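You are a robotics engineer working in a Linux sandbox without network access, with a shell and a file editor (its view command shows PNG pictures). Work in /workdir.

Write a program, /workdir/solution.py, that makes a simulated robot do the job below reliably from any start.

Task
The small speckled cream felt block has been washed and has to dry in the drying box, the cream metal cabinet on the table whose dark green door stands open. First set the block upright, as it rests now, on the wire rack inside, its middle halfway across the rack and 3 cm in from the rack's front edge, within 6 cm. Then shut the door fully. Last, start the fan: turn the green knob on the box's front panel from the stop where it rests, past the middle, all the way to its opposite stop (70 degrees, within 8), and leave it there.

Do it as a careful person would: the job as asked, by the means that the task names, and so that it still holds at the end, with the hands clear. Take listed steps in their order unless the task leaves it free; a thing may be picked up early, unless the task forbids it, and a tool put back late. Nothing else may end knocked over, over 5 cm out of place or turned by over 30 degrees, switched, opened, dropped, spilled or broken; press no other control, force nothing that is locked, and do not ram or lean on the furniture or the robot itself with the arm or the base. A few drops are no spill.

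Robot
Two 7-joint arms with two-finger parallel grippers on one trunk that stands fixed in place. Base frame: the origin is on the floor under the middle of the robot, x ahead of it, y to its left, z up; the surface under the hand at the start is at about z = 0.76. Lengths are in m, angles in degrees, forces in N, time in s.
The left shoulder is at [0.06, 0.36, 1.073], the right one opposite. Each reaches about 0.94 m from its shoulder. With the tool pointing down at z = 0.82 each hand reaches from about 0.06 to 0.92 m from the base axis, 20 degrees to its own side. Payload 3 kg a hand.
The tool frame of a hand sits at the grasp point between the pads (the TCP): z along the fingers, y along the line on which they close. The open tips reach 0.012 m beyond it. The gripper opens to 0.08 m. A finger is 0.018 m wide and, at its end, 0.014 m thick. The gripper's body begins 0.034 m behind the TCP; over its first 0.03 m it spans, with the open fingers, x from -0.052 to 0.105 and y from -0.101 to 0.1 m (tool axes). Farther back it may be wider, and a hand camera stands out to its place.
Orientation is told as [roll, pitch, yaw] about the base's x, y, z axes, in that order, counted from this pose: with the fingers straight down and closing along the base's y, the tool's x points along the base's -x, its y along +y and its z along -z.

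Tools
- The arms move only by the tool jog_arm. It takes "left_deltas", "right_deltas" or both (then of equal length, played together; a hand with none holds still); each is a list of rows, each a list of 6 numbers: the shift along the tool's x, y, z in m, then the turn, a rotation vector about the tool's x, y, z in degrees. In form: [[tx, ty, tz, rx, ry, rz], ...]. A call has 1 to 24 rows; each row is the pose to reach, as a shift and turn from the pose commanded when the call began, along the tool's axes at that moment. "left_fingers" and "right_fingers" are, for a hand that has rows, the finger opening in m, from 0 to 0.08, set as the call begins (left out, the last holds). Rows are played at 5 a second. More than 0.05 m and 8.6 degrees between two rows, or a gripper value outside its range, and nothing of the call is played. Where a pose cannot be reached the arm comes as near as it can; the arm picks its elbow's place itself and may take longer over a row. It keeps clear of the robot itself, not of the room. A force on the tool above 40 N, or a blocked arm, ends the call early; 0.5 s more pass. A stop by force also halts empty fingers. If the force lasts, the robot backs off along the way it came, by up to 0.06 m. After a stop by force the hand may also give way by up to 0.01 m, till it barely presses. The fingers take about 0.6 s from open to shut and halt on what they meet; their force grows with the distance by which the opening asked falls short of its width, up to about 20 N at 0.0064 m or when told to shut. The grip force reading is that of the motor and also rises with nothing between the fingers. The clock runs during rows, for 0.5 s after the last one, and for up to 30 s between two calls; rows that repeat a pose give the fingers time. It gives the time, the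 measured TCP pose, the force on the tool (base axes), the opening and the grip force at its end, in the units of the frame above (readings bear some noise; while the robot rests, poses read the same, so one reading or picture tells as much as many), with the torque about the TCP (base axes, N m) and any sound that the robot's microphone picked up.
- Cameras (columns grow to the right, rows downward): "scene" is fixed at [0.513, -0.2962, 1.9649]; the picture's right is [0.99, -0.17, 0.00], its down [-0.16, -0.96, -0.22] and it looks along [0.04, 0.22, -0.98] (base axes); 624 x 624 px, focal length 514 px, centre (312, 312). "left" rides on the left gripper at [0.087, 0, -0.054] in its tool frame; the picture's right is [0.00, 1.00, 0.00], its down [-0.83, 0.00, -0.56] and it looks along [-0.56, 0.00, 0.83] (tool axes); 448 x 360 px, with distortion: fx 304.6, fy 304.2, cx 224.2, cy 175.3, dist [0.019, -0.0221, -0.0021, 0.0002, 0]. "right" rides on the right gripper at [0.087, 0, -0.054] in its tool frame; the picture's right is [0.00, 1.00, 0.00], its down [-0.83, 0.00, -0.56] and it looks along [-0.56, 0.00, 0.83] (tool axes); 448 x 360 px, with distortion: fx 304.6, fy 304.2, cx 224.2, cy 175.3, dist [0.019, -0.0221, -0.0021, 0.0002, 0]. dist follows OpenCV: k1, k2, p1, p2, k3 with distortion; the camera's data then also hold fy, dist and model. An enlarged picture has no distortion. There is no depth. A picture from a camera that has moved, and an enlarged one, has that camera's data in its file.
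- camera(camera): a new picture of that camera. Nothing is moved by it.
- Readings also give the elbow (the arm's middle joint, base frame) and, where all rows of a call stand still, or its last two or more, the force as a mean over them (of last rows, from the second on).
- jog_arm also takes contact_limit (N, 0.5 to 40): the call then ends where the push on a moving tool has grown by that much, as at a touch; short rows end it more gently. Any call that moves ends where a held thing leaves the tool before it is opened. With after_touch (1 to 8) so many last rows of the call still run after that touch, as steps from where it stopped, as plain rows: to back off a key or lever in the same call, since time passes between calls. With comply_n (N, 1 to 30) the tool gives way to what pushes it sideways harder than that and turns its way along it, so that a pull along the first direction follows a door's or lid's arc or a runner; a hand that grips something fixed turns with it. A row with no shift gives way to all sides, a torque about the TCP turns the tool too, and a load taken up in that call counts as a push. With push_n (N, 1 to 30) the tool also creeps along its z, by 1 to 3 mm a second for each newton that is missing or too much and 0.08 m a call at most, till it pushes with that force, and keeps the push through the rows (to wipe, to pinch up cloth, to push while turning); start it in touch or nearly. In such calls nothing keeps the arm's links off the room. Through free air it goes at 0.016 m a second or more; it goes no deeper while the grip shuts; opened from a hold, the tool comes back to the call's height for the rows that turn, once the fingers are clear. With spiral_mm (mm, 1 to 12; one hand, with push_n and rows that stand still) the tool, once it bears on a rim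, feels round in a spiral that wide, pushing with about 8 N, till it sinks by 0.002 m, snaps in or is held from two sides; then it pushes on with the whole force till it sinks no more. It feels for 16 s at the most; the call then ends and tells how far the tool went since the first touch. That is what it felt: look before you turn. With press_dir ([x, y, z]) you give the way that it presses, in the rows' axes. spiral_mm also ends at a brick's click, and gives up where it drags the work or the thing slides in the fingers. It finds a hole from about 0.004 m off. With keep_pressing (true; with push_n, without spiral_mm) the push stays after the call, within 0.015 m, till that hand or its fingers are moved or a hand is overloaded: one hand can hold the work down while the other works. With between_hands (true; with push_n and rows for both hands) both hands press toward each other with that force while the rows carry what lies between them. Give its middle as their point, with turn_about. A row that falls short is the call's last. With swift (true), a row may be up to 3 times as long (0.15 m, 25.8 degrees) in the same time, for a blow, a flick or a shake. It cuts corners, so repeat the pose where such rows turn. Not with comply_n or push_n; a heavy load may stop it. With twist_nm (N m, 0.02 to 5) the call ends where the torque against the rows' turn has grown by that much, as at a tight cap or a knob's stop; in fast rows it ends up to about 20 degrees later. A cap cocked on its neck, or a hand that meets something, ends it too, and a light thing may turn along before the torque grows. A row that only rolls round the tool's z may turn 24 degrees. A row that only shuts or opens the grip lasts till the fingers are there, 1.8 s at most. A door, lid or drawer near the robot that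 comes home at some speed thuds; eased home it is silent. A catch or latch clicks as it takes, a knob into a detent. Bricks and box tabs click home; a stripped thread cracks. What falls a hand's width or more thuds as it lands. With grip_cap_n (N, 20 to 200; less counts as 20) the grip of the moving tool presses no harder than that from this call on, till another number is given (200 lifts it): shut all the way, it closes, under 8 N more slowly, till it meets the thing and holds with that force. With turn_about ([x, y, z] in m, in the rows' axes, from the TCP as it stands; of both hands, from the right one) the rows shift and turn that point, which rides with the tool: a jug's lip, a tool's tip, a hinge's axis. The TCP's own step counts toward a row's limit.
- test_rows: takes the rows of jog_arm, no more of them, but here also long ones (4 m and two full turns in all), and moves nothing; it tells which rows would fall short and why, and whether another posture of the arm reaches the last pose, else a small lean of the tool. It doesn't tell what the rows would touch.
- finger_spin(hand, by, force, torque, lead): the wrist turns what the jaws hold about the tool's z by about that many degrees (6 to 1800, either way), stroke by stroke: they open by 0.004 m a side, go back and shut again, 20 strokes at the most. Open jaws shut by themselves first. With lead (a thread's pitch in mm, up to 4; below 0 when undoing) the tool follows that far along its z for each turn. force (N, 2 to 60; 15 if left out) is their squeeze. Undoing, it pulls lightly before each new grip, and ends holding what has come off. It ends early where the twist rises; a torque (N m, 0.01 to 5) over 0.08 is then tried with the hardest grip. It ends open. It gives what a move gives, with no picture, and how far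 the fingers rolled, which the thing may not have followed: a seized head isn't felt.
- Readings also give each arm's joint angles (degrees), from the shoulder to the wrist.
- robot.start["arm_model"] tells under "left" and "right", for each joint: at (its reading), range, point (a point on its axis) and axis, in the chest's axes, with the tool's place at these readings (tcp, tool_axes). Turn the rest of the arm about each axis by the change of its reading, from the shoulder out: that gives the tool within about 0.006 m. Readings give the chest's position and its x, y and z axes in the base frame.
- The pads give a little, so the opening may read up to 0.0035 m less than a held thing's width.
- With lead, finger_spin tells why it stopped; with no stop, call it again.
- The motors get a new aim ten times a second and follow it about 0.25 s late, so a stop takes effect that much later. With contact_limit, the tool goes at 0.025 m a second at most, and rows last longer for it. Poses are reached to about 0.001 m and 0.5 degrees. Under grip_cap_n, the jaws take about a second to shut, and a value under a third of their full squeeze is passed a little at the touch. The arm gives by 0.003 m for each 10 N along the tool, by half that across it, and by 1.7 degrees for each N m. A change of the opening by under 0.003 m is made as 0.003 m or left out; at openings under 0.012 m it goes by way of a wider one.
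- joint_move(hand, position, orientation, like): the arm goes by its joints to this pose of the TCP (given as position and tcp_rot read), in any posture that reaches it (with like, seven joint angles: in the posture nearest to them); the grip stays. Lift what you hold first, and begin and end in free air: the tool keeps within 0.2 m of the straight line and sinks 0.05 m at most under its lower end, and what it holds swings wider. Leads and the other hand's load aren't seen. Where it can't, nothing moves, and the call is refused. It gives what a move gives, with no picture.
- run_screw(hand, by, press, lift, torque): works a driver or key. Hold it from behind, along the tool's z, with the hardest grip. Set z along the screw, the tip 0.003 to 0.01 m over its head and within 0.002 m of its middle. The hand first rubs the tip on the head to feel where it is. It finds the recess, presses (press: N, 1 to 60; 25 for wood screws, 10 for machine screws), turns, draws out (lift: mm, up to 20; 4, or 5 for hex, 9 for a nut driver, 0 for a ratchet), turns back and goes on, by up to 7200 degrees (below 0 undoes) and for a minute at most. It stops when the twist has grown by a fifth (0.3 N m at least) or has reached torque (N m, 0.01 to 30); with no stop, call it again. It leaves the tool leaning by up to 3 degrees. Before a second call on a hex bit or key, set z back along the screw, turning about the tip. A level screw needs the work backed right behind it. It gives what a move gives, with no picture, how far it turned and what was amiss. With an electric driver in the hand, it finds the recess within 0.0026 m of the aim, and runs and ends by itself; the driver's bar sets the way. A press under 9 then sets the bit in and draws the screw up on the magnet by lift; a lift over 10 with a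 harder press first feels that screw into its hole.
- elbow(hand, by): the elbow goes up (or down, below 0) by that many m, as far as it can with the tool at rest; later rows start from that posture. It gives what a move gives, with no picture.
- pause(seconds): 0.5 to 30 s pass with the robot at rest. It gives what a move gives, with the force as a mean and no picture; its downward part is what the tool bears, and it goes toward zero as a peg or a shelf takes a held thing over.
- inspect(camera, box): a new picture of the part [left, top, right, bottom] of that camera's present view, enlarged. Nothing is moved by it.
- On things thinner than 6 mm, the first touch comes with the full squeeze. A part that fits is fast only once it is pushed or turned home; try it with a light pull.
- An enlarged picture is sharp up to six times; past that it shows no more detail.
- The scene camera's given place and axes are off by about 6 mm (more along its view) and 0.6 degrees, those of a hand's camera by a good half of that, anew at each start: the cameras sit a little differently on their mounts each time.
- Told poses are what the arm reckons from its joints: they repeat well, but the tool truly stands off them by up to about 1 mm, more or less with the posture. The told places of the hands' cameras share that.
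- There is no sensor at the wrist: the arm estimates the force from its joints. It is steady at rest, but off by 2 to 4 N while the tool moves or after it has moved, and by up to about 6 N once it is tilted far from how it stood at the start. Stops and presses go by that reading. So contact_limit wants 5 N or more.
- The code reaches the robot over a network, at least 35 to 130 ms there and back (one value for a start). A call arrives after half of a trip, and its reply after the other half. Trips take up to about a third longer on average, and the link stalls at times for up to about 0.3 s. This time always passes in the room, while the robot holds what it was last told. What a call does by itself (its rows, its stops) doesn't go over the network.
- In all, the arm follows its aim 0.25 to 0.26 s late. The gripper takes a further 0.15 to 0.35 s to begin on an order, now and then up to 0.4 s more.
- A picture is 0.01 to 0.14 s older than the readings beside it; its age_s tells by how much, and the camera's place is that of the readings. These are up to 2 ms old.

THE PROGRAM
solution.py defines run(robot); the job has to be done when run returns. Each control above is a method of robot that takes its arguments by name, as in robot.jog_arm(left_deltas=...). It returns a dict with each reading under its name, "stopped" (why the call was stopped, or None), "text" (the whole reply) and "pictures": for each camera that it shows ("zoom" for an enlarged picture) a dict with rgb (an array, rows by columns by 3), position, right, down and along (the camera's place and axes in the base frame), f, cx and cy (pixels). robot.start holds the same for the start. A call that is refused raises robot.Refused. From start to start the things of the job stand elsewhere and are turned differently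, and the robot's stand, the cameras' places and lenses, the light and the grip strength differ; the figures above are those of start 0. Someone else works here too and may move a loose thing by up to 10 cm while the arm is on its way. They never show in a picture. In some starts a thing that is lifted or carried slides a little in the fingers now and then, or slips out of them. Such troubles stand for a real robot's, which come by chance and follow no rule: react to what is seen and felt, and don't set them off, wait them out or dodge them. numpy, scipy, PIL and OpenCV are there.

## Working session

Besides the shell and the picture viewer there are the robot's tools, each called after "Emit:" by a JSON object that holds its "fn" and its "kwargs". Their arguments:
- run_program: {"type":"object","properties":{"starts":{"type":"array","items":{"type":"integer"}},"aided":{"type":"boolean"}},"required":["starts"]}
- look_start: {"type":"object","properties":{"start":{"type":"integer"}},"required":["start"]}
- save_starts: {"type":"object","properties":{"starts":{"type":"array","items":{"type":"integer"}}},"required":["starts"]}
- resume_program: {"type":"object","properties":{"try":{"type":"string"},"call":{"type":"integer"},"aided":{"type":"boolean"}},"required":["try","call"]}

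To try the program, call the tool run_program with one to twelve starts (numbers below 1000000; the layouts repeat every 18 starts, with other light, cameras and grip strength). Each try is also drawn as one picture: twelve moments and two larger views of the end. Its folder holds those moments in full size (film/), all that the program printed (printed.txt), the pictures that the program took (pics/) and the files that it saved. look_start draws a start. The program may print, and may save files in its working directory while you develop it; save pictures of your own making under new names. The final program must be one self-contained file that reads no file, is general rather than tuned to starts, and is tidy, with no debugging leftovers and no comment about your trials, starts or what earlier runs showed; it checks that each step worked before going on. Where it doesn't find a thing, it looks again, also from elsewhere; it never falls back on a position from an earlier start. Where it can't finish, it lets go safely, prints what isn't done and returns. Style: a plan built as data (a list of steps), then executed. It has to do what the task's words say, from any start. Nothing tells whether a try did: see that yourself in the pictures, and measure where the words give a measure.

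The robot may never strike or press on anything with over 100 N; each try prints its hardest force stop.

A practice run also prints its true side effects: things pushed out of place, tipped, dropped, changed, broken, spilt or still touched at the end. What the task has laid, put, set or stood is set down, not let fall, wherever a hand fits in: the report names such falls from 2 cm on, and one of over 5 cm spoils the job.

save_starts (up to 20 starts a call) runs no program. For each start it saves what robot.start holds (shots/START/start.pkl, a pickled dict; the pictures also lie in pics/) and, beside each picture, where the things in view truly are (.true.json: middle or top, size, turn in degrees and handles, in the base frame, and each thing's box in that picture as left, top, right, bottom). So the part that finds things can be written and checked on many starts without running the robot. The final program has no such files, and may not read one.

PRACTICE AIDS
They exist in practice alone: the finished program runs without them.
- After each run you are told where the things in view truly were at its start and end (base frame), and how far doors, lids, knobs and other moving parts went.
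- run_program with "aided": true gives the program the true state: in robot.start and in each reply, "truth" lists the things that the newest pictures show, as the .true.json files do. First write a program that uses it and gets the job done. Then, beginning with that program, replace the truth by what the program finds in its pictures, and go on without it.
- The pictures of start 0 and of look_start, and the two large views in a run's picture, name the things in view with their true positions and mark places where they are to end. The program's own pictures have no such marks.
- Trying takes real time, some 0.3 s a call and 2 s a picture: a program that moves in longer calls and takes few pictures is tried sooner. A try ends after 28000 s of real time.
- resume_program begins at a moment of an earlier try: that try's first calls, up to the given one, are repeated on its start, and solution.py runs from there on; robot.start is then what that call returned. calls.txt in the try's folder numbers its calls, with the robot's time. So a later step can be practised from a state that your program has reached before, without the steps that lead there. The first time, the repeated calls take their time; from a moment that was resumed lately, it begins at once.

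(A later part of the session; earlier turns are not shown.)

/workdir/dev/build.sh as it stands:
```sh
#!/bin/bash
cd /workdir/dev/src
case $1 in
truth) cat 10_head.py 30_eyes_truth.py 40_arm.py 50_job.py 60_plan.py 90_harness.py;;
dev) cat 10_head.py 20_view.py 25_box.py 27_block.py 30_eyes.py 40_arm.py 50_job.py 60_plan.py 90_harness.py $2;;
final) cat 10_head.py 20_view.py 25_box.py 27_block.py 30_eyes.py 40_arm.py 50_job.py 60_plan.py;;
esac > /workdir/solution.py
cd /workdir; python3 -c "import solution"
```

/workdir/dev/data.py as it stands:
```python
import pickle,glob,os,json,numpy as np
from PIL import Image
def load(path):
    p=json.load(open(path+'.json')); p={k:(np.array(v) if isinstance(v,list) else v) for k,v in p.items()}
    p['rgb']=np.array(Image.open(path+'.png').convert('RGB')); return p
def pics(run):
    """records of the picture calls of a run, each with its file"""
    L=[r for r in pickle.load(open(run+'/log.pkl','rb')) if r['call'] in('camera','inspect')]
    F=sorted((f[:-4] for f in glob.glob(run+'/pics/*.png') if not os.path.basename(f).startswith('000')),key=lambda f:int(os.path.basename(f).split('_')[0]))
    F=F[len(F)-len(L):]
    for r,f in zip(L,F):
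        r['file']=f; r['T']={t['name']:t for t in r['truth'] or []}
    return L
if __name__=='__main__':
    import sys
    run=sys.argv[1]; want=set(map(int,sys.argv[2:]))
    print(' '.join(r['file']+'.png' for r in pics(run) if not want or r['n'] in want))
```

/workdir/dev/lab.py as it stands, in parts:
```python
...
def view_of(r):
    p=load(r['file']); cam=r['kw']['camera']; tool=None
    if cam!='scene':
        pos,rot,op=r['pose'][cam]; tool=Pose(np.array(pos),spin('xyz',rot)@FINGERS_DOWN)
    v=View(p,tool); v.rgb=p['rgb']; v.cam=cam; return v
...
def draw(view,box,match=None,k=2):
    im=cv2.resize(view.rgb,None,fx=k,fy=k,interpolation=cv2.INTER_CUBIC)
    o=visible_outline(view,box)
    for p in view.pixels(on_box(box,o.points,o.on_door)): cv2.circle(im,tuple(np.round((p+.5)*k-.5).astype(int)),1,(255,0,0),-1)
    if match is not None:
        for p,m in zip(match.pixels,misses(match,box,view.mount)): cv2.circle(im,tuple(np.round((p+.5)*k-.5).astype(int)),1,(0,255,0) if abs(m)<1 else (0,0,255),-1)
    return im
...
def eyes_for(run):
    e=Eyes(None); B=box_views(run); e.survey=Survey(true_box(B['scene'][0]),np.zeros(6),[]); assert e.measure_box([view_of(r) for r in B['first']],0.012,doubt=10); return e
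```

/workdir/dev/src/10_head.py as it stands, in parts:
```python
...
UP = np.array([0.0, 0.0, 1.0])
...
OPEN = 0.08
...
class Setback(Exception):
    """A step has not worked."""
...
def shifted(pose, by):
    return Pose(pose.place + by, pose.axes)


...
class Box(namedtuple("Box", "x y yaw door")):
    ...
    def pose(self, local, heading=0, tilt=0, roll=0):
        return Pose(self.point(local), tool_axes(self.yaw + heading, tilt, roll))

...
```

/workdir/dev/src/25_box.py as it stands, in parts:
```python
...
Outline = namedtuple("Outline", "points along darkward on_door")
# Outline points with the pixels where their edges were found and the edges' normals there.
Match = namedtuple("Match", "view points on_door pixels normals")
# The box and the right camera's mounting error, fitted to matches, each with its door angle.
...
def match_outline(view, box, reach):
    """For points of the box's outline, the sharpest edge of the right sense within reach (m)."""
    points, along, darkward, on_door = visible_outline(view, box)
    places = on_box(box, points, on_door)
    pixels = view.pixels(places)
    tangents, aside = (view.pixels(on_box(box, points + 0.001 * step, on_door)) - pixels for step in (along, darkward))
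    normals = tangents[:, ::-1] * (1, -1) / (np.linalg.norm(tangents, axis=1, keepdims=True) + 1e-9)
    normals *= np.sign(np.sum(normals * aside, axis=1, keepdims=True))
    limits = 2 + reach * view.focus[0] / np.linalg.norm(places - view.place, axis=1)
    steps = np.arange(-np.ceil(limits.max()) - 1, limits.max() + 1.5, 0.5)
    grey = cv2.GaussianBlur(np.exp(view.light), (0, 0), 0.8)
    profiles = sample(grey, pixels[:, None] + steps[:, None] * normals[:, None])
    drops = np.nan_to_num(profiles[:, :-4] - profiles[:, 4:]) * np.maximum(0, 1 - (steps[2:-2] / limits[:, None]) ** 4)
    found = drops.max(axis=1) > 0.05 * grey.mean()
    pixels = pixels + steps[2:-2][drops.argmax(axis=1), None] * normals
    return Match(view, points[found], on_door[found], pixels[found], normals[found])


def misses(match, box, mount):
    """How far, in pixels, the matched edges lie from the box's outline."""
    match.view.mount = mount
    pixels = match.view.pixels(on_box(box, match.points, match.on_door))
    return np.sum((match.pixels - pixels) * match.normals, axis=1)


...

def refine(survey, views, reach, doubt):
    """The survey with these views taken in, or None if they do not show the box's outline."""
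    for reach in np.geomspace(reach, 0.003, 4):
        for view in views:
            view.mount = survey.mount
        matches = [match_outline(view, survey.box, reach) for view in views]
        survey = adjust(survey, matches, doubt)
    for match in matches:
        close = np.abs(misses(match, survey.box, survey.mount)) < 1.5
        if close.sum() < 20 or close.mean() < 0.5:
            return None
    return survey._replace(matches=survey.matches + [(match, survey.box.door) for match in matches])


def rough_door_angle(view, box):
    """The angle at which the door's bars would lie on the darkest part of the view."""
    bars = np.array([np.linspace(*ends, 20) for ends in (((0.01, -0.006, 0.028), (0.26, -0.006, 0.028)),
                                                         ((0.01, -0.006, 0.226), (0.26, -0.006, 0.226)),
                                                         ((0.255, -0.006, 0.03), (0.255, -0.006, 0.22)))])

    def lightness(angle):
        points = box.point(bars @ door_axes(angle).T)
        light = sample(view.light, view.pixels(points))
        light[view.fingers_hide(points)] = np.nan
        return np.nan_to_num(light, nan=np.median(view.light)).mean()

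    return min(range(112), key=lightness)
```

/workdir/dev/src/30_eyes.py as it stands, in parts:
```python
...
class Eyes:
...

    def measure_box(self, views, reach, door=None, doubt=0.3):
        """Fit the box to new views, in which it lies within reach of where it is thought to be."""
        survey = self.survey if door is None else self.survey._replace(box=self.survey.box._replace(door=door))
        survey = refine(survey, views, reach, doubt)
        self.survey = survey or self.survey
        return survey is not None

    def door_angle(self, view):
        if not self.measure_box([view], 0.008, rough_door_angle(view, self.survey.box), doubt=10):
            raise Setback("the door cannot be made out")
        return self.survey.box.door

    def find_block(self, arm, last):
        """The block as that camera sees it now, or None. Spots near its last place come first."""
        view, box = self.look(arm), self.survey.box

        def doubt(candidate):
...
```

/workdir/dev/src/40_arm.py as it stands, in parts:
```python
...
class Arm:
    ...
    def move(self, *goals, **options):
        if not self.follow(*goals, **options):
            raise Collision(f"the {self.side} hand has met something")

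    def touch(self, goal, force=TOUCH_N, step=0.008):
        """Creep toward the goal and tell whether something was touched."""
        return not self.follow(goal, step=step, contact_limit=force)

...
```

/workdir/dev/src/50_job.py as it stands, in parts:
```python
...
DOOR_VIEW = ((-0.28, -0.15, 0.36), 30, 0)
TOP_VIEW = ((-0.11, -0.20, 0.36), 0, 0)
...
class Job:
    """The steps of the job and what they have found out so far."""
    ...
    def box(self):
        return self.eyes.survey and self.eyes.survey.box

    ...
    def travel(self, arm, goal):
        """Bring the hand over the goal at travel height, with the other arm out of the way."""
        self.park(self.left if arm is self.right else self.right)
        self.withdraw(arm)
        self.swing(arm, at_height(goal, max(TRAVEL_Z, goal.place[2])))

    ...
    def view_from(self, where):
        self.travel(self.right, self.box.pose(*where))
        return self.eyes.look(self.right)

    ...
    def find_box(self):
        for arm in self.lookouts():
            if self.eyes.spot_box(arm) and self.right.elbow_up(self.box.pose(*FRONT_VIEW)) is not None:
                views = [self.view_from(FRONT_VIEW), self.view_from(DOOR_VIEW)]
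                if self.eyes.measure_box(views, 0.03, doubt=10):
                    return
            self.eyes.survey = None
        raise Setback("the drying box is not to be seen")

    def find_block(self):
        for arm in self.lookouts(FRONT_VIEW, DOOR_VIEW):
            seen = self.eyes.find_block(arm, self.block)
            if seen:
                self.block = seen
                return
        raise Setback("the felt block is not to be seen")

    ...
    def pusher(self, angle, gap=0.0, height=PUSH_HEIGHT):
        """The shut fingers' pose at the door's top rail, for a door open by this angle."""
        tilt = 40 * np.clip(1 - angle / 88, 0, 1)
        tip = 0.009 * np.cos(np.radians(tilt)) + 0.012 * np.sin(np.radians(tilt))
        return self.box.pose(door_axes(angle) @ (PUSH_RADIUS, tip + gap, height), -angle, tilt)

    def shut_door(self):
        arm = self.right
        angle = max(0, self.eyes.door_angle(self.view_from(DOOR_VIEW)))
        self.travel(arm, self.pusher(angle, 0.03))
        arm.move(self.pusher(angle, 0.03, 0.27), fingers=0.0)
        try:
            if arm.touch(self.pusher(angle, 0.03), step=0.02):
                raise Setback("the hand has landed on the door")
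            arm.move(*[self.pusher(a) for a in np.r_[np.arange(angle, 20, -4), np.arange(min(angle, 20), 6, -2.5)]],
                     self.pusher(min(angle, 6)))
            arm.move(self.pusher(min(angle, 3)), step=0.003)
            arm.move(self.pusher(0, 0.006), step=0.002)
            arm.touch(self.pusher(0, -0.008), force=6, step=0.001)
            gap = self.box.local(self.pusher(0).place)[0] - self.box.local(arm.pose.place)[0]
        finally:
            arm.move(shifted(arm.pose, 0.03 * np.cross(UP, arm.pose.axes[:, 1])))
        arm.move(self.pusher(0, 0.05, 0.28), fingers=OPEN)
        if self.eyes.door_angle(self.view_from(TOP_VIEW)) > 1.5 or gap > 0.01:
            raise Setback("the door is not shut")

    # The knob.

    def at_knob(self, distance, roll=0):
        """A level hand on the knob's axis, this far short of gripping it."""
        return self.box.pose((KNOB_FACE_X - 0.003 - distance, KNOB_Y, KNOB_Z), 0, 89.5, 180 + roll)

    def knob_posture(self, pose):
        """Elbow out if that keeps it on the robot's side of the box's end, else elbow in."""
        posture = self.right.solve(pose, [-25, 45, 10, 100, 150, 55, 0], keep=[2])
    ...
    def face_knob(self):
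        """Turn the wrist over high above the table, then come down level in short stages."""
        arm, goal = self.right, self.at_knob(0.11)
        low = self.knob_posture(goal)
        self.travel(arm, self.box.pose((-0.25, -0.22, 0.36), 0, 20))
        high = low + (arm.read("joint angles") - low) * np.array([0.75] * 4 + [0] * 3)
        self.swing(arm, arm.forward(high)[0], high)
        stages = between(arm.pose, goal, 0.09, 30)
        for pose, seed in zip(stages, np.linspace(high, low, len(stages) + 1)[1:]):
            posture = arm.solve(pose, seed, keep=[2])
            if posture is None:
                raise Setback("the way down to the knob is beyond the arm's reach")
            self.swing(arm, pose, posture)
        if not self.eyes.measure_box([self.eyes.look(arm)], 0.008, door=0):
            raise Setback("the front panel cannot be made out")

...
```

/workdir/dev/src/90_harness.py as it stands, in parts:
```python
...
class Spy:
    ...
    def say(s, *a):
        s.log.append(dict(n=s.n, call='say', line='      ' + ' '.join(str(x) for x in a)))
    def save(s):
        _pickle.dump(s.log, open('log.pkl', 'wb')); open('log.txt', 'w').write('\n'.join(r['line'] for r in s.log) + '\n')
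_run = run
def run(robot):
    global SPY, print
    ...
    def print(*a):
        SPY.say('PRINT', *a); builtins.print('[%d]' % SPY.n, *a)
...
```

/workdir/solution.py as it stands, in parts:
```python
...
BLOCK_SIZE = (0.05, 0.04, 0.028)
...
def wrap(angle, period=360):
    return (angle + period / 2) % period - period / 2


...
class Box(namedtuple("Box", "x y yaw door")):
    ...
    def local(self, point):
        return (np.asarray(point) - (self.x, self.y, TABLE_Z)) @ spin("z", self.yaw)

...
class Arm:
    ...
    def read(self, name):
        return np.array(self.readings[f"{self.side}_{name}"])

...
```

```bash
cd /workdir; python3 - <<'E'
p='/workdir/dev/src/25_box.py'; s=open(p).read()
s=s.replace('''def refine(survey, views, reach, doubt):
    """The survey with these views taken in, or None if they do not show the box's outline."""''','''def refine(survey, views, reach, doubt, least):
    """The survey with these views taken in, or None unless each shows so many outline points."""''')
s=s.replace('''    for match in matches:
        close = np.abs(misses(match, survey.box, survey.mount)) < 1.5
        if close.sum() < 20 or close.mean() < 0.5:
            return None
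''','''    if any(np.sum(np.abs(misses(match, survey.box, survey.mount)) < 1.5) < least for match in matches):
        return None
''')
open(p,'w').write(s)
p='/workdir/dev/src/30_eyes.py'; s=open(p).read()
s=s.replace("def measure_box(self, views, reach, door=None, doubt=0.3):","def measure_box(self, views, reach, door=None, doubt=0.3, least=25):").replace("refine(survey, views, reach, doubt)","refine(survey, views, reach, doubt, least)")
s=s.replace("self.survey.box), doubt=10):","self.survey.box), doubt=10, least=50):")
open(p,'w').write(s)
p='/workdir/dev/src/50_job.py'; s=open(p).read()
s=s.replace("measure_box(views, 0.03, doubt=10)","measure_box(views, 0.03, doubt=10, least=150)")
open(p,'w').write(s)
p='/workdir/dev/src/90_harness.py'; s=open(p).read()
s=s.replace("_run = run\n",'''def _watch(name, tell):
    inner = getattr(Eyes, name)
    def outer(self, *a, **k):
        r = inner(self, *a, **k); self.robot.say('EYES', name, tell(self, r, self.robot.T)); return r
    setattr(Eyes, name, outer)
def _blk(e, r, T):
    b = e.robot.fresh.get('felt block')
    if r is None: return 'None (truth %s)' % (b and (b['centre'], b['tilt']))
    return '%s yaw %.0f %s local %s' % (r.centre.round(3), r.yaw, '' if r.size == BLOCK_SIZE else r.size, e.survey.box.local(r.centre).round(3)) + ('' if b is None else ' ERR %s %.0f tilt %s' % ((1000 * (r.centre - b['centre'])).round(), wrap(r.yaw - b['yaw'], 180), b['tilt']))
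def _box(e, r, T):
    if not e.survey: return str(r)
    d = T.get('drying box door'); n = [int((np.abs(misses(m, e.survey.box, e.survey.mount)) < 1.5).sum()) for m, _ in e.survey.matches[-1:]]
    return '%s %s n%s mount %s' % (r, np.round(e.survey.box, 3).tolist(), n, (e.survey.mount * ([1000] * 3 + [1] * 3)).round(1).tolist()) + ('' if d is None else ' ERR %s' % (np.subtract(e.survey.box, (*d['pivot'][:2], 0, d['now'])) * (1000, 1000, 1, 1)).round(1).tolist())
_watch('find_block', _blk); _watch('spot_box', _box); _watch('measure_box', _box)
_watch('held_block_foot', lambda e, r, T: '%.3f truth %s' % (r, T.get('felt block', {}).get('foot_top_z')))
_watch('knob_angle', lambda e, r, T: '%.1f truth %s' % (r, T.get('drying box knob', {}).get('now')))
_run = run
''')
open(p,'w').write(s)
E
dev/build.sh dev; wc solution.py
```

```text
 1202  6483 57144 solution.py
```

Emit:
{"fn": "run_program", "kwargs": {"starts": [13,4], "aided": true}}

```text
start 13: the program ran to its end; ended at 175 s after 119 calls; force stops 1, the hardest at 40 N; side effects: none; picture: runs/011_start13/film.png
truly, at the start (base frame, m): felt block middle [0.483, -0.038, 0.774], turned -173.0 degrees; drying box rack top [0.92, -0.52, 0.802], turned -90.0 degrees; drying box door middle [0.652, -0.392, 0.887], turned to 88.0 degrees (shut 0.0, open 110.0); drying box knob middle [0.794, -0.704, 0.84], turned to -35.0 degrees (shut -35.0, open 35.0); berry coaster middle [0.605, 0.005, 0.767], turned -10.0 degrees; blue flower coaster middle [0.57, 0.115, 0.767], turned -50.0 degrees; mixing cup middle [0.732, 0.058, 0.795], turned -90.0 degrees; wooden plaque middle [0.595, -0.18, 0.768], turned -81.0 degrees; wax tin middle [0.75, -0.055, 0.77], turned -90.0 degrees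; paint cup middle [0.72, 0.15, 0.79], turned -90.0 degrees; plain coaster middle [0.595, 0.24, 0.767], turned -90.0 degrees; cork facing middle [0.37, 0.15, 0.761], turned -90.0 degrees; bead bowl middle [0.85, 0.04, 0.783], turned -90.0 degrees; bead jar lid middle [0.87, 0.16, 0.847], turned -90.0 degrees; sponge middle [0.75, -0.255, 0.776]
truly, at the end (base frame, m): felt block middle [0.863, -0.514, 0.816], turned -165.0 degrees; drying box rack top [0.92, -0.52, 0.802], turned -90.0 degrees; drying box door middle [0.801, -0.526, 0.887], turned to -0.0 degrees (shut 0.0, open 110.0); drying box knob middle [0.794, -0.704, 0.84], turned to -35.0 degrees (shut -35.0, open 35.0); drying box plug middle [0.72, -0.898, 0.92], turned -180.0 degrees; drying box cord middle [0.772, -0.84, 0.791]; drying box fan middle [1.061, -0.515, 0.895], turned to 0.0 degrees (shut 0.0, open 360.0); sponge middle [0.75, -0.255, 0.776]
truly, parts that move: drying box door turns from 0 (shut) to 110 (open) degrees: 88 at the start, -0 to 88 on the way, -0 at the end; drying box knob turns from -35 (shut) to 35 (open) degrees: -35 at the start, -35 to -35 on the way, -35 at the end; press plate slides from 0 (shut) to 14 (open) mm: -0 at the start, -0 to -0 on the way, -0 at the end; press ram slides from 0 (shut) to 36 (open) mm: 0 at the start, 0 to 0 on the way, 0 at the end; press screw turns from 0 (shut) to 1620 (open) degrees: 0 at the start, 0 to 0 on the way, 0 at the end; drying box fan turns from 0 (shut) to 360 (open) degrees: 0 at the start, 0 to 0 on the way, 0 at the end
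[28] Could not bring the block to the box: the block has slipped out of the fingers.
[62] Could not set the block on the rack: the block has slid in the fingers.
[94] Could not shut the door: the door is not shut.
[108] Could not shut the door: the door is not shut.
[115] Could not shut the door: the right hand has met something.
[119] Not done: shut the door; face the knob; turn the knob to its far stop; take the hand clear.
calls 119 sim time 175.1 cpu 9

start 4: the program ran to its end; ended at 181 s after 123 calls; force stops 0; side effects: none; picture: runs/011_start4/film.png
truly, at the start (base frame, m): felt block middle [0.567, 0.348, 0.774], turned 91.0 degrees; drying box rack top [1.02, -0.22, 0.802], turned -90.0 degrees; drying box door middle [0.752, -0.092, 0.887], turned to 88.0 degrees (shut 0.0, open 110.0); drying box knob middle [0.894, -0.404, 0.84], turned to -35.0 degrees (shut -35.0, open 35.0); wooden plaque middle [0.695, 0.12, 0.768], turned -81.0 degrees
truly, at the end (base frame, m): felt block middle [0.959, -0.215, 0.816], turned 105.0 degrees; drying box rack top [1.02, -0.22, 0.802], turned -90.0 degrees; drying box door middle [0.901, -0.226, 0.887], turned to -0.0 degrees (shut 0.0, open 110.0); drying box knob middle [0.894, -0.404, 0.84], turned to 35.0 degrees (shut -35.0, open 35.0); drying box cord middle [0.871, -0.54, 0.791]; drying box plug middle [0.82, -0.598, 0.92], turned 180.0 degrees; old plaque middle [0.47, 0.615, 0.769], turned -90.0 degrees; cork facing middle [0.47, 0.45, 0.761], turned -90.0 degrees; drying box fan middle [1.161, -0.215, 0.895], turned to 90199.2 degrees (shut 0.0, open 360.0)
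truly, parts that move: drying box door turns from 0 (shut) to 110 (open) degrees: 88 at the start, -0 to 88 on the way, -0 at the end; drying box knob turns from -35 (shut) to 35 (open) degrees: -35 at the start, -35 to 35 on the way, 35 at the end; drying box fan turns from 0 (shut) to 360 (open) degrees: 0 at the start, 0 to 90199.2 on the way, 90199.2 at the end; press plate slides from 0 (shut) to 14 (open) mm: -0 at the start, -0 to -0 on the way, -0 at the end; press screw turns from 0 (shut) to 1620 (open) degrees: 0 at the start, 0 to 0 on the way, 0 at the end
[47] Could not bring the block to the box: the block has slipped out of the fingers.
[82] Could not set the block on the rack: the right hand has fallen short.
[123] The block is on the rack, the door is shut and the knob is at its far stop.
calls 123 sim time 180.8 cpu 9
```

```bash
cd /workdir; grep -E "EYES|PRINT" runs/011_start13/log.txt | cut -c1-220; echo; grep -E "EYES|PRINT" runs/011_start4/log.txt | cut -c1-220; echo; sed -n '/^ 83 /,/^ 95 /p;/^109 /,$p' runs/011_start13/log.txt | grep -v EYES | cut -c1-240
```

```text
      EYES spot_box True [0.795, -0.39, 0.0, 88.0] n[] mount [0.0, 0.0, 0.0, 0.0, 0.0, 0.0] ERR [-1.0, -8.0, 0.0, 0.0]
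      EYES measure_box True [0.798, -0.381, 0.1, 88.15] n[237] mount [-0.4, -1.9, -2.3, 0.1, -0.2, -0.1] ERR [1.8, 1.5, 0.1, 0.2]
      EYES find_block [ 0.49  -0.045  0.774] yaw 7  local [-0.307  0.336  0.014] ERR [ 7. -7.  0.] -0 tilt 0
      EYES find_block [ 0.483 -0.038  0.774] yaw 8  local [-0.314  0.343  0.014] ERR [-0.  0.  0.] 1 tilt 0
      EYES find_block [ 0.483 -0.037  0.774] yaw 7  local [-0.314  0.344  0.014] ERR [-0.  1.  0.] 0 tilt 0
      PRINT Could not bring the block to the box: the block has slipped out of the fingers.
      EYES find_block [ 0.67  -0.591  0.774] yaw 13  local [-0.128 -0.211  0.014] ERR [1. 2. 0.] -0 tilt 0
      EYES find_block [ 0.669 -0.591  0.774] yaw 12  local [-0.129 -0.21   0.014] ERR [0. 2. 0.] -1 tilt 0
      EYES find_block [ 0.669 -0.591  0.774] yaw 13  local [-0.129 -0.211  0.014] ERR [0. 2. 0.] -0 tilt 0
      EYES find_block [ 0.729 -0.59   0.774] yaw 15  local [-0.07  -0.209  0.014] ERR [1. 1. 0.] 0 tilt 0
      EYES find_block [ 0.729 -0.592  0.774] yaw 15  local [-0.07  -0.211  0.014] ERR [ 1. -1.  0.] -0 tilt 0
      EYES held_block_foot 0.797 truth [0.79, 0.826]
      PRINT Could not set the block on the rack: the block has slid in the fingers.
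      EYES find_block [ 0.758 -0.515  0.774] yaw 15  local [-0.04  -0.134  0.014] ERR [ 0. -1.  0.] 0 tilt 0
      EYES held_block_foot 0.815 truth [0.813, 0.842]
      EYES find_block [ 0.863 -0.514  0.816] yaw 16  local [ 0.065 -0.133  0.056] ERR [-0.  0.  0.] 1 tilt 0
      EYES measure_box True [0.797, -0.38, 0.146, 88.16] n[244] mount [-0.2, -2.1, -2.5, 0.1, -0.2, -0.1] ERR [1.4, 1.6, 0.1, 0.2]
      EYES measure_box True [0.797, -0.381, 0.118, 2.637] n[153] mount [0.0, -2.0, -2.4, 0.1, -0.2, -0.1] ERR [1.5, 1.4, 0.1, 2.6]
      PRINT Could not shut the door: the door is not shut.
      EYES measure_box True [0.798, -0.381, 0.105, -2.409] n[112] mount [-0.0, -1.8, -2.2, 0.1, -0.2, -0.1] ERR [1.7, 1.5, 0.1, -2.4]
      EYES measure_box True [0.798, -0.38, 0.118, 2.615] n[143] mount [0.1, -1.7, -2.2, 0.1, -0.2, -0.1] ERR [1.6, 1.6, 0.1, 2.6]
      PRINT Could not shut the door: the door is not shut.
      EYES measure_box True [0.798, -0.38, 0.108, -2.429] n[120] mount [0.1, -1.6, -2.1, 0.1, -0.2, -0.1] ERR [1.8, 1.7, 0.1, -2.4]
      PRINT Could not shut the door: the right hand has met something.
      PRINT Not done: shut the door; face the knob; turn the knob to its far stop; take the hand clear.

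      EYES spot_box True [0.895, -0.09, 0.0, 88.0] n[] mount [0.0, 0.0, 0.0, 0.0, 0.0, 0.0] ERR [-1.0, -8.0, 0.0, 0.0]
      EYES measure_box True [0.898, -0.082, -0.07, 88.022] n[242] mount [-1.9, -0.2, -4.5, -0.1, -0.4, -0.4] ERR [2.1, 0.1, -0.1, 0.0]
      EYES find_block [0.558 0.339 0.774] yaw 91  local [-0.341  0.42   0.014] ERR [-9. -9.  0.] 0 tilt 0
      EYES find_block [0.566 0.349 0.774] yaw 92  local [-0.333  0.43   0.014] ERR [-1.  1.  0.] 1 tilt 0
      EYES find_block [0.565 0.349 0.774] yaw 91  local [-0.333  0.431  0.014] ERR [-2.  1.  0.] 0 tilt 0
      EYES find_block [0.499 0.06  0.774] yaw 90  local [-0.4    0.141  0.014] ERR [-1.  1.  0.] -0 tilt 0
      EYES find_block [0.5   0.059 0.774] yaw 89  local [-0.398  0.14   0.014] ERR [ 0. -0.  0.] -1 tilt 0
      EYES find_block [0.5   0.058 0.774] yaw 90  local [-0.399  0.139  0.014] ERR [-0. -1.  0.] -0 tilt 0
      PRINT Could not bring the block to the box: the block has slipped out of the fingers.
      EYES find_block [ 0.555 -0.291  0.774] yaw 92  local [-0.343 -0.21   0.014] ERR [ 1. -0.  0.] -0 tilt 0
      EYES find_block [ 0.554 -0.292  0.774] yaw 91  local [-0.344 -0.21   0.014] ERR [ 0. -1.  0.] -1 tilt 0
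      EYES find_block [ 0.554 -0.292  0.774] yaw 92  local [-0.344 -0.211  0.014] ERR [-0. -1.  0.] -0 tilt 0
      EYES find_block [ 0.827 -0.292  0.774] yaw 105  local [-0.071 -0.21   0.014] ERR [-1. -1.  0.] 0 tilt 0
      EYES find_block [ 0.827 -0.293  0.774] yaw 105  local [-0.071 -0.211  0.014] ERR [-1. -2.  0.] 0 tilt 0
      EYES held_block_foot 0.815 truth [0.813, 0.842]
      PRINT Could not set the block on the rack: the right hand has fallen short.
      EYES find_block [ 0.958 -0.215  0.816] yaw 105  local [ 0.06  -0.133  0.056] ERR [-1. -0.  0.] -0 tilt 0
      EYES measure_box True [0.898, -0.082, -0.046, 87.973] n[243] mount [-1.7, -0.0, -4.4, -0.1, -0.5, -0.4] ERR [2.1, 0.0, -0.0, -0.0]
      EYES measure_box True [0.898, -0.081, 0.061, 0.941] n[126] mount [-1.1, -0.3, -4.2, -0.1, -0.5, -0.4] ERR [1.5, 0.6, 0.1, 0.9]
      EYES measure_box True [0.899, -0.083, -0.119, 0.274] n[76] mount [-1.9, 0.2, -3.7, -0.1, -0.6, -0.3] ERR [3.0, -1.1, -0.1, 0.3]
      EYES measure_box True [0.899, -0.083, -0.168, 0.415] n[59] mount [-1.5, 0.4, -3.6, -0.1, -0.6, -0.3] ERR [3.2, -1.1, -0.2, 0.4]
      EYES knob_angle -33.9 truth -35.0
      EYES measure_box True [0.899, -0.083, -0.192, 0.272] n[62] mount [-1.4, 0.4, -3.5, -0.1, -0.7, -0.2] ERR [3.3, -1.2, -0.2, 0.3]
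      EYES knob_angle 33.9 truth 35.0
      PRINT The block is on the rack, the door is shut and the knob is at its far stop.

 83 shut_door:1014                     jog t=118 r [ 0.576 -0.349  1.03 ] [ -4  -3   5 128   0  55  89] F[0.9, 0.2, 0.6] op 0.0000 
 84 shut_door:1016                     jog t=120 r [ 0.576 -0.349  0.985] [ -4   1   5 131   0  48  89] F[2.0, 1.0, 1.1] op 0.0000 
 85 shut_door:1018                     jog t=126 r [ 0.746 -0.595  0.985] [-34  26  16 111   0   9 -12] F[0.1, 0.2, 1.0] op 0.0000 
 86 shut_door:1018                     jog t=126 r [ 0.76  -0.598  0.985] [-39  29  22 108   2   9 -19] F[-0.3, 0.6, -0.2] op 0.0000 
 87 shut_door:1020                     jog t=128 r [ 0.772 -0.599  0.985] [-42  32  25 106   2   9 -23] F[0.7, -0.5, -0.4] op 0.0000 ['heard: click']
 88 shut_door:1021                     jog t=129 r [ 0.778 -0.6    0.984] [-45  34  29 104   2   8 -28] F[0.2, -0.1, -0.3] op 0.0000 
 89 shut_door:1022                     jog t=132 r [ 0.782 -0.6    0.985] [-45  34  29 104   2   9 -27] F[0.3, 0.6, -0.2] op 0.0000 ['stopped in row 8 (right hand): the force on the tool changed by as muc']
 90 shut_door:1025                     jog t=132 r [ 0.752 -0.601  0.984] [-50  31  33 110   3   6 -30] F[-0.5, -0.2, 0.5] op 0.0000 
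 91 shut_door:1026                     jog t=134 r [ 0.733 -0.6    1.04 ] [-56  23  39 113   7  11 -31] F[-0.8, -0.5, 0.0] op 0.0795 
 92 withdraw:746<travel:756            jog t=135 r [ 0.734 -0.6    1.09 ] [-58  19  41 111   9  18 -31] F[-0.6, -0.7, -0.6] op 0.0795 
 93 swing:731<travel:757               joi t=137 r [ 0.688 -0.581  1.119] [-19  20   0  84   0  76 -19] F[1.5, -0.2, 1.1] op 0.0795 
 94 view_from:763<shut_door:1027       camera {'camera': 'right'}
      PRINT Could not shut the door: the door is not shut.
 95 swing:731<travel:757               joi t=140 r [ 0.517 -0.531  1.12 ] [-20 -12   0 125   0  67 -51] F[-0.3, 1.4, 1.3] op 0.0795 
109 swing:731<travel:757               joi t=160 r [ 0.518 -0.531  1.12 ] [-19 -12  -2 125   0  67 -50] F[0.8, 1.2, 0.3] op 0.0799 
110 view_from:763<shut_door:1012       camera {'camera': 'right'}
111 swing:731<travel:757               joi t=163 r [ 0.754 -0.601  1.09 ] [-18  18  -1 104  34  23 -47] F[0.1, 0.5, -0.1] op 0.0799 
112 shut_door:1014                     jog t=164 r [ 0.753 -0.6    1.03 ] [-21  22   3 107  40  16 -54] F[-0.6, -0.8, 0.3] op 0.0000 
113 shut_door:1016                     jog t=167 r [ 0.754 -0.601  0.985] [-24  27   7 107  45  12 -60] F[0.5, -1.3, -0.2] op 0.0000 
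114 shut_door:1018                     jog t=168 r [ 0.782 -0.599  0.985] [-21  31   4 101  41  14 -55] F[0.8, 0.3, 0.1] op 0.0083 ['stops so far: 1, the hardest at 40 N', 'stopped in row 1 (right hand): the force on the tool passed its lim
115 shut_door:1025                     jog t=169 r [ 0.752 -0.599  0.985] [-24  27   8 107  45  12 -60] F[0.2, -0.3, -0.1] op 0.0000 ['stops so far: 1, the hardest at 40 N']
      PRINT Could not shut the door: the right hand has met something.
116 set_down:737<let_go:1092           jog t=171 r [ 0.752 -0.599  0.984] [-24  27   8 107  45  12 -60] F[0.0, -0.1, 0.2] op 0.0799 ['stops so far: 1, the hardest at 40 N']
117 let_go:1093                        jog t=173 r [ 0.736 -0.6    1.004] [-24  22   7 110  45  13 -60] F[0.2, -0.4, -0.2] op 0.0799 ['stops so far: 1, the hardest at 40 N']
118 set_down:737<let_go:1092           jog t=173 l [0.42 0.52 1.17] [-23 -30  -1 134   0  76 -24] F[-0.3, 0.3, -0.6] op 0.0799 ['stops so far: 1, the hardest at 40 N']
119 let_go:1093                        jog t=175 l [0.42  0.52  1.196] [-23 -30  -1 130   0  80 -24] F[0.0, 0.4, 1.4] op 0.0799 ['stops so far: 1, the hardest at 40 N']
      PRINT Not done: shut the door; face the knob; turn the knob to its far stop; take the hand clear.
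```

```bash
cd /workdir; cat > dev/v9.py <<'E'
from lab import *
ims=[]
for run,ns in (('/workdir/runs/011_start13',(94,96)),('/workdir/runs/011_start4',None)):
    e=eyes_for(run); P=pics(run)
    for r in [r for r in P if 'shut_door' in r['tag']][1:3]:
        v=view_of(r); v.mount=e.survey.mount; b=e.survey.box._replace(door=0); print(r['n'],rough_door_angle(v,b))
        ims.append(draw(v,b,match_outline(v,b,0.006)))
Image.fromarray(np.vstack([np.hstack(ims[:2]),np.hstack([ims[2],ims[2]*0])])).save('/workdir/pics/m5.png')
E
cd dev; python3 v9.py
```

```text
94 4
96 0
101 2
```

View /workdir/pics/m5.png

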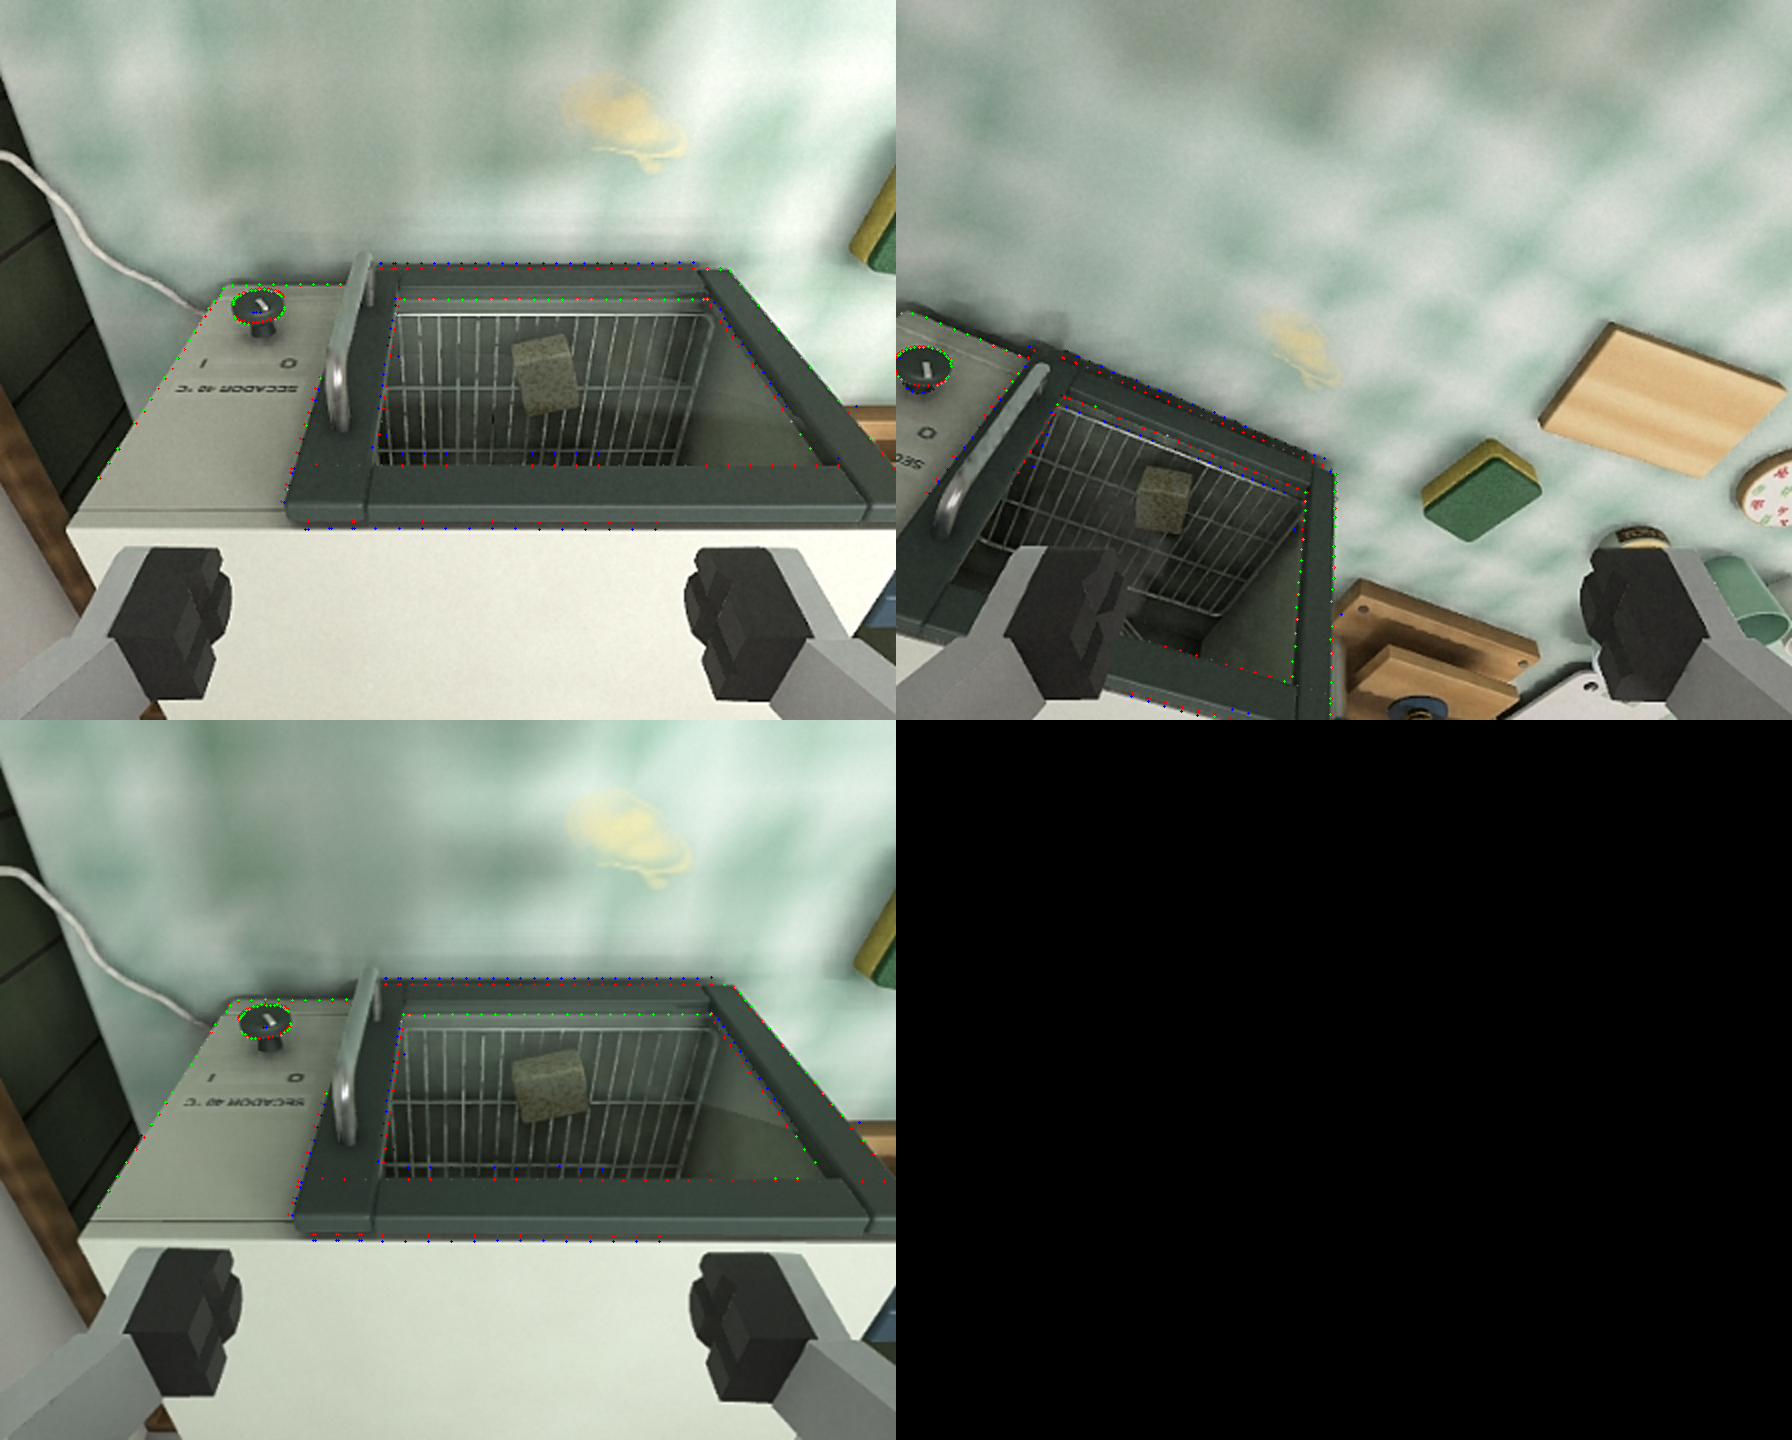

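```bash
cd /workdir; python3 - <<'E'
p='/workdir/dev/src/25_box.py'; s=open(p).read()
s=s[:s.index('def rough_door_angle')]+'''def best_door_angle(view, box):
    """The angle at which the door's outline lies on the clearest edges, or None if there are few."""
    def evidence(angle):
        match = match_outline(view, box._replace(door=angle), 0)
        return np.minimum(match.strengths[match.on_door], 0.3).sum()

    rough = max(np.arange(0, 112, 1.5), key=evidence)
    angle = max(np.maximum(0, rough + np.arange(-1, 1.1, 0.25)), key=evidence)
    return angle, evidence(angle)


'''
s=s.replace('''Match = namedtuple("Match", "view points on_door pixels normals")''','''Match = namedtuple("Match", "view points on_door pixels normals strengths")''')
s=s.replace("# Outline points with the pixels where their edges were found and the edges' normals there.","# Outline points with the pixels where their edges were found, and those edges' normals and strengths.")
s=s.replace('''    found = drops.max(axis=1) > 0.05 * grey.mean()
''','''    strengths = drops.max(axis=1) / grey.mean()
    found = strengths > 0.05
''').replace("pixels[found], normals[found])","pixels[found], normals[found], strengths[found])")
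open(p,'w').write(s)
p='/workdir/dev/src/30_eyes.py'; s=open(p).read()
a=s.index("    def door_angle"); b=s.index("    def find_block")
s=s[:a]+'''    def door_angle(self, view):
        angle, ev = best_door_angle(view, self.survey.box)
        self.robot.say('door', angle, ev, self.robot.T.get('drying box door', {}).get('now'))
        if angle is None:
            raise Setback("the door cannot be made out")
        self.survey = self.survey._replace(box=self.survey.box._replace(door=angle))
        return angle

'''+s[b:]
a=s.index("    def measure_box"); b=s.index("    def door_angle")
s=s[:a]+'''    def measure_box(self, views, reach, doubt=0.3, least=25):
        """Fit the box to new views, in which it lies within reach of where it is thought to be."""
        survey = refine(self.survey, views, reach, doubt, least)
        self.survey = survey or self.survey
        return survey is not None

'''+s[b:]
open(p,'w').write(s)
p='/workdir/dev/src/50_job.py'; s=open(p).read()
s=s.replace("0.008, door=0)","0.008)")
a=s.index("    def shut_door(self):"); b=s.index("    # The knob.")
s=s[:a]+'''    def shut_door(self):
        arm = self.right
        angle = self.eyes.door_angle(self.view_from(DOOR_VIEW))
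        self.travel(arm, self.pusher(angle, 0.03))
        arm.move(self.pusher(angle, 0.03, 0.27), fingers=0.0)
        try:
            if arm.touch(self.pusher(angle, 0.03), step=0.02):
                raise Setback("the hand has landed on the door")
            if angle > 6:
                arm.move(*[self.pusher(a) for a in np.r_[np.arange(angle, 20, -4), 20:6:-2.5, 6] if a <= angle])
            arm.move(self.pusher(3), step=0.003)
            arm.touch(self.pusher(0, -0.008), force=6, step=0.0015)
            gap = self.box.local(self.pusher(0).place)[0] - self.box.local(arm.pose.place)[0]
        finally:
            arm.move(shifted(arm.pose, 0.03 * np.cross(UP, arm.pose.axes[:, 1])))
        arm.move(self.pusher(0, 0.05, 0.28), fingers=OPEN)
        if self.eyes.door_angle(self.view_from(TOP_VIEW)) > 2 or gap > 0.007:
            raise Setback("the door is not shut")

'''+s[b:]
open(p,'w').write(s)
E
cat > dev/x_door.py <<'E'


def _run(robot):
    job = Job(robot); job.find_box(); arm = job.right; angle = 88
    for stop in (60, 30, 12, 7, 5, 4):
        job.travel(arm, job.pusher(angle, 0.03)); arm.move(job.pusher(angle, 0.03, 0.27), fingers=0.0); arm.touch(job.pusher(angle, 0.03), step=0.02)
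        arm.move(*[job.pusher(a) for a in np.arange(angle, stop, -2.)], job.pusher(stop), step=0.006)
        arm.move(shifted(arm.pose, 0.03 * np.cross(UP, arm.pose.axes[:, 1]))); arm.move(job.pusher(stop, 0.05, 0.28), fingers=OPEN)
        job.eyes.door_angle(job.view_from(TOP_VIEW)); angle = job.eyes.door_angle(job.view_from(DOOR_VIEW))
    job.shut_door(); job.shut_door()
E
dev/build.sh dev ../x_door.py
```

```text
(no output)
```

Emit:
{"fn": "run_program", "kwargs": {"starts": [26,37], "aided": true}}

```text
start 26: the program crashed; ended at 82 s after 45 calls; force stops 0; side effects: none; picture: runs/012_start26/film.png
truly, at the start (base frame, m): felt block middle [0.423, 0.344, 0.774], turned -148.0 degrees; drying box rack top [0.97, -0.17, 0.802], turned -90.0 degrees; drying box door middle [0.702, -0.042, 0.887], turned to 88.0 degrees (shut 0.0, open 110.0); drying box knob middle [0.844, -0.354, 0.84], turned to -35.0 degrees (shut -35.0, open 35.0); wooden plaque middle [0.645, 0.17, 0.768], turned -81.0 degrees; sponge middle [0.8, 0.095, 0.776]; berry coaster middle [0.655, 0.355, 0.767], turned -10.0 degrees; wax tin middle [0.8, 0.295, 0.77], turned -90.0 degrees; drying box plug middle [0.77, -0.548, 0.92], turned 180.0 degrees
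truly, at the end (base frame, m): felt block middle [0.423, 0.344, 0.774], turned -148.0 degrees; drying box rack top [0.97, -0.17, 0.802], turned -90.0 degrees; drying box door middle [0.836, -0.176, 0.887], turned to 5.7 degrees (shut 0.0, open 110.0); drying box knob middle [0.844, -0.354, 0.84], turned to -35.0 degrees (shut -35.0, open 35.0); drying box plug middle [0.77, -0.548, 0.92], turned 180.0 degrees; drying box cord middle [0.821, -0.49, 0.791]; drying box fan middle [1.111, -0.165, 0.895], turned to 0.0 degrees (shut 0.0, open 360.0); cork facing middle [0.42, 0.5, 0.761], turned -90.0 degrees; sponge middle [0.8, 0.095, 0.776]; old plaque middle [0.42, 0.665, 0.769], turned -90.0 degrees
truly, parts that move: drying box door turns from 0 (shut) to 110 (open) degrees: 88 at the start, 5.7 to 88 on the way, 5.7 at the end; drying box knob turns from -35 (shut) to 35 (open) degrees: -35 at the start, -35 to -35 on the way, -35 at the end; drying box fan turns from 0 (shut) to 360 (open) degrees: 0 at the start, 0 to 0 on the way, 0 at the end
calls 45 sim time 81.9 cpu 6
Traceback (most recent call last):
  File "solution.py", line 1198, in run
    try: _run(SPY)
         ~~~~^^^^^
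  File "solution.py", line 1207, in _run
    arm.move(*[job.pusher(a) for a in np.arange(angle, stop, -2.)], job.pusher(stop), step=0.006)
    ~~~~~~~~^^^^^^^^^^^^^^^^^^^^^^^^^^^^^^^^^^^^^^^^^^^^^^^^^^^^^^^^^^^^^^^^^^^^^^^^^^^^^^^^^^^^^
  File "solution.py", line 639, in move
    if not self.follow(*goals, **options):
           ~~~~~~~~~~~^^^^^^^^^^^^^^^^^^^
  File "solution.py", line 635, in follow
    self.check_arrival(part[-1])
    ~~~~~~~~~~~~~~~~~~^^^^^^^^^^
  File "solution.py", line 625, in check_arrival
    raise Setback(f"the {self.side} hand has fallen short")
<run_path>.Setback: the right hand has fallen short

start 37: the program ran to its end; ended at 166 s after 99 calls; force stops 0; side effects: none; picture: runs/012_start37/film.png
truly, at the start (base frame, m): felt block middle [0.423, 0.072, 0.774], turned 144.0 degrees; drying box rack top [1.02, -0.22, 0.802], turned -90.0 degrees; drying box door middle [0.752, -0.092, 0.887], turned to 88.0 degrees (shut 0.0, open 110.0); drying box knob middle [0.894, -0.404, 0.84], turned to -35.0 degrees (shut -35.0, open 35.0); wooden plaque middle [0.695, 0.12, 0.768], turned -81.0 degrees; sponge middle [0.85, 0.045, 0.776]; drying box plug middle [0.82, -0.598, 0.92], turned 180.0 degrees; berry coaster middle [0.705, 0.305, 0.767], turned -10.0 degrees; wax tin middle [0.85, 0.245, 0.77], turned -90.0 degrees
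truly, at the end (base frame, m): felt block middle [0.423, 0.072, 0.774], turned 144.0 degrees; drying box rack top [1.02, -0.22, 0.802], turned -90.0 degrees; drying box door middle [0.901, -0.226, 0.887], turned to -0.0 degrees (shut 0.0, open 110.0); drying box knob middle [0.894, -0.404, 0.84], turned to -35.0 degrees (shut -35.0, open 35.0); drying box plug middle [0.82, -0.598, 0.92], turned 180.0 degrees; old plaque middle [0.47, 0.615, 0.769], turned -90.0 degrees; cork facing middle [0.47, 0.45, 0.761], turned -90.0 degrees; drying box cord middle [0.871, -0.54, 0.791]; drying box fan middle [1.161, -0.215, 0.895], turned to 0.0 degrees (shut 0.0, open 360.0)
truly, parts that move: drying box door turns from 0 (shut) to 110 (open) degrees: 88 at the start, -0 to 88 on the way, -0 at the end; drying box knob turns from -35 (shut) to 35 (open) degrees: -35 at the start, -35 to -35 on the way, -35 at the end; drying box fan turns from 0 (shut) to 360 (open) degrees: 0 at the start, 0 to 0 on the way, 0 at the end
calls 99 sim time 165.8 cpu 13
```

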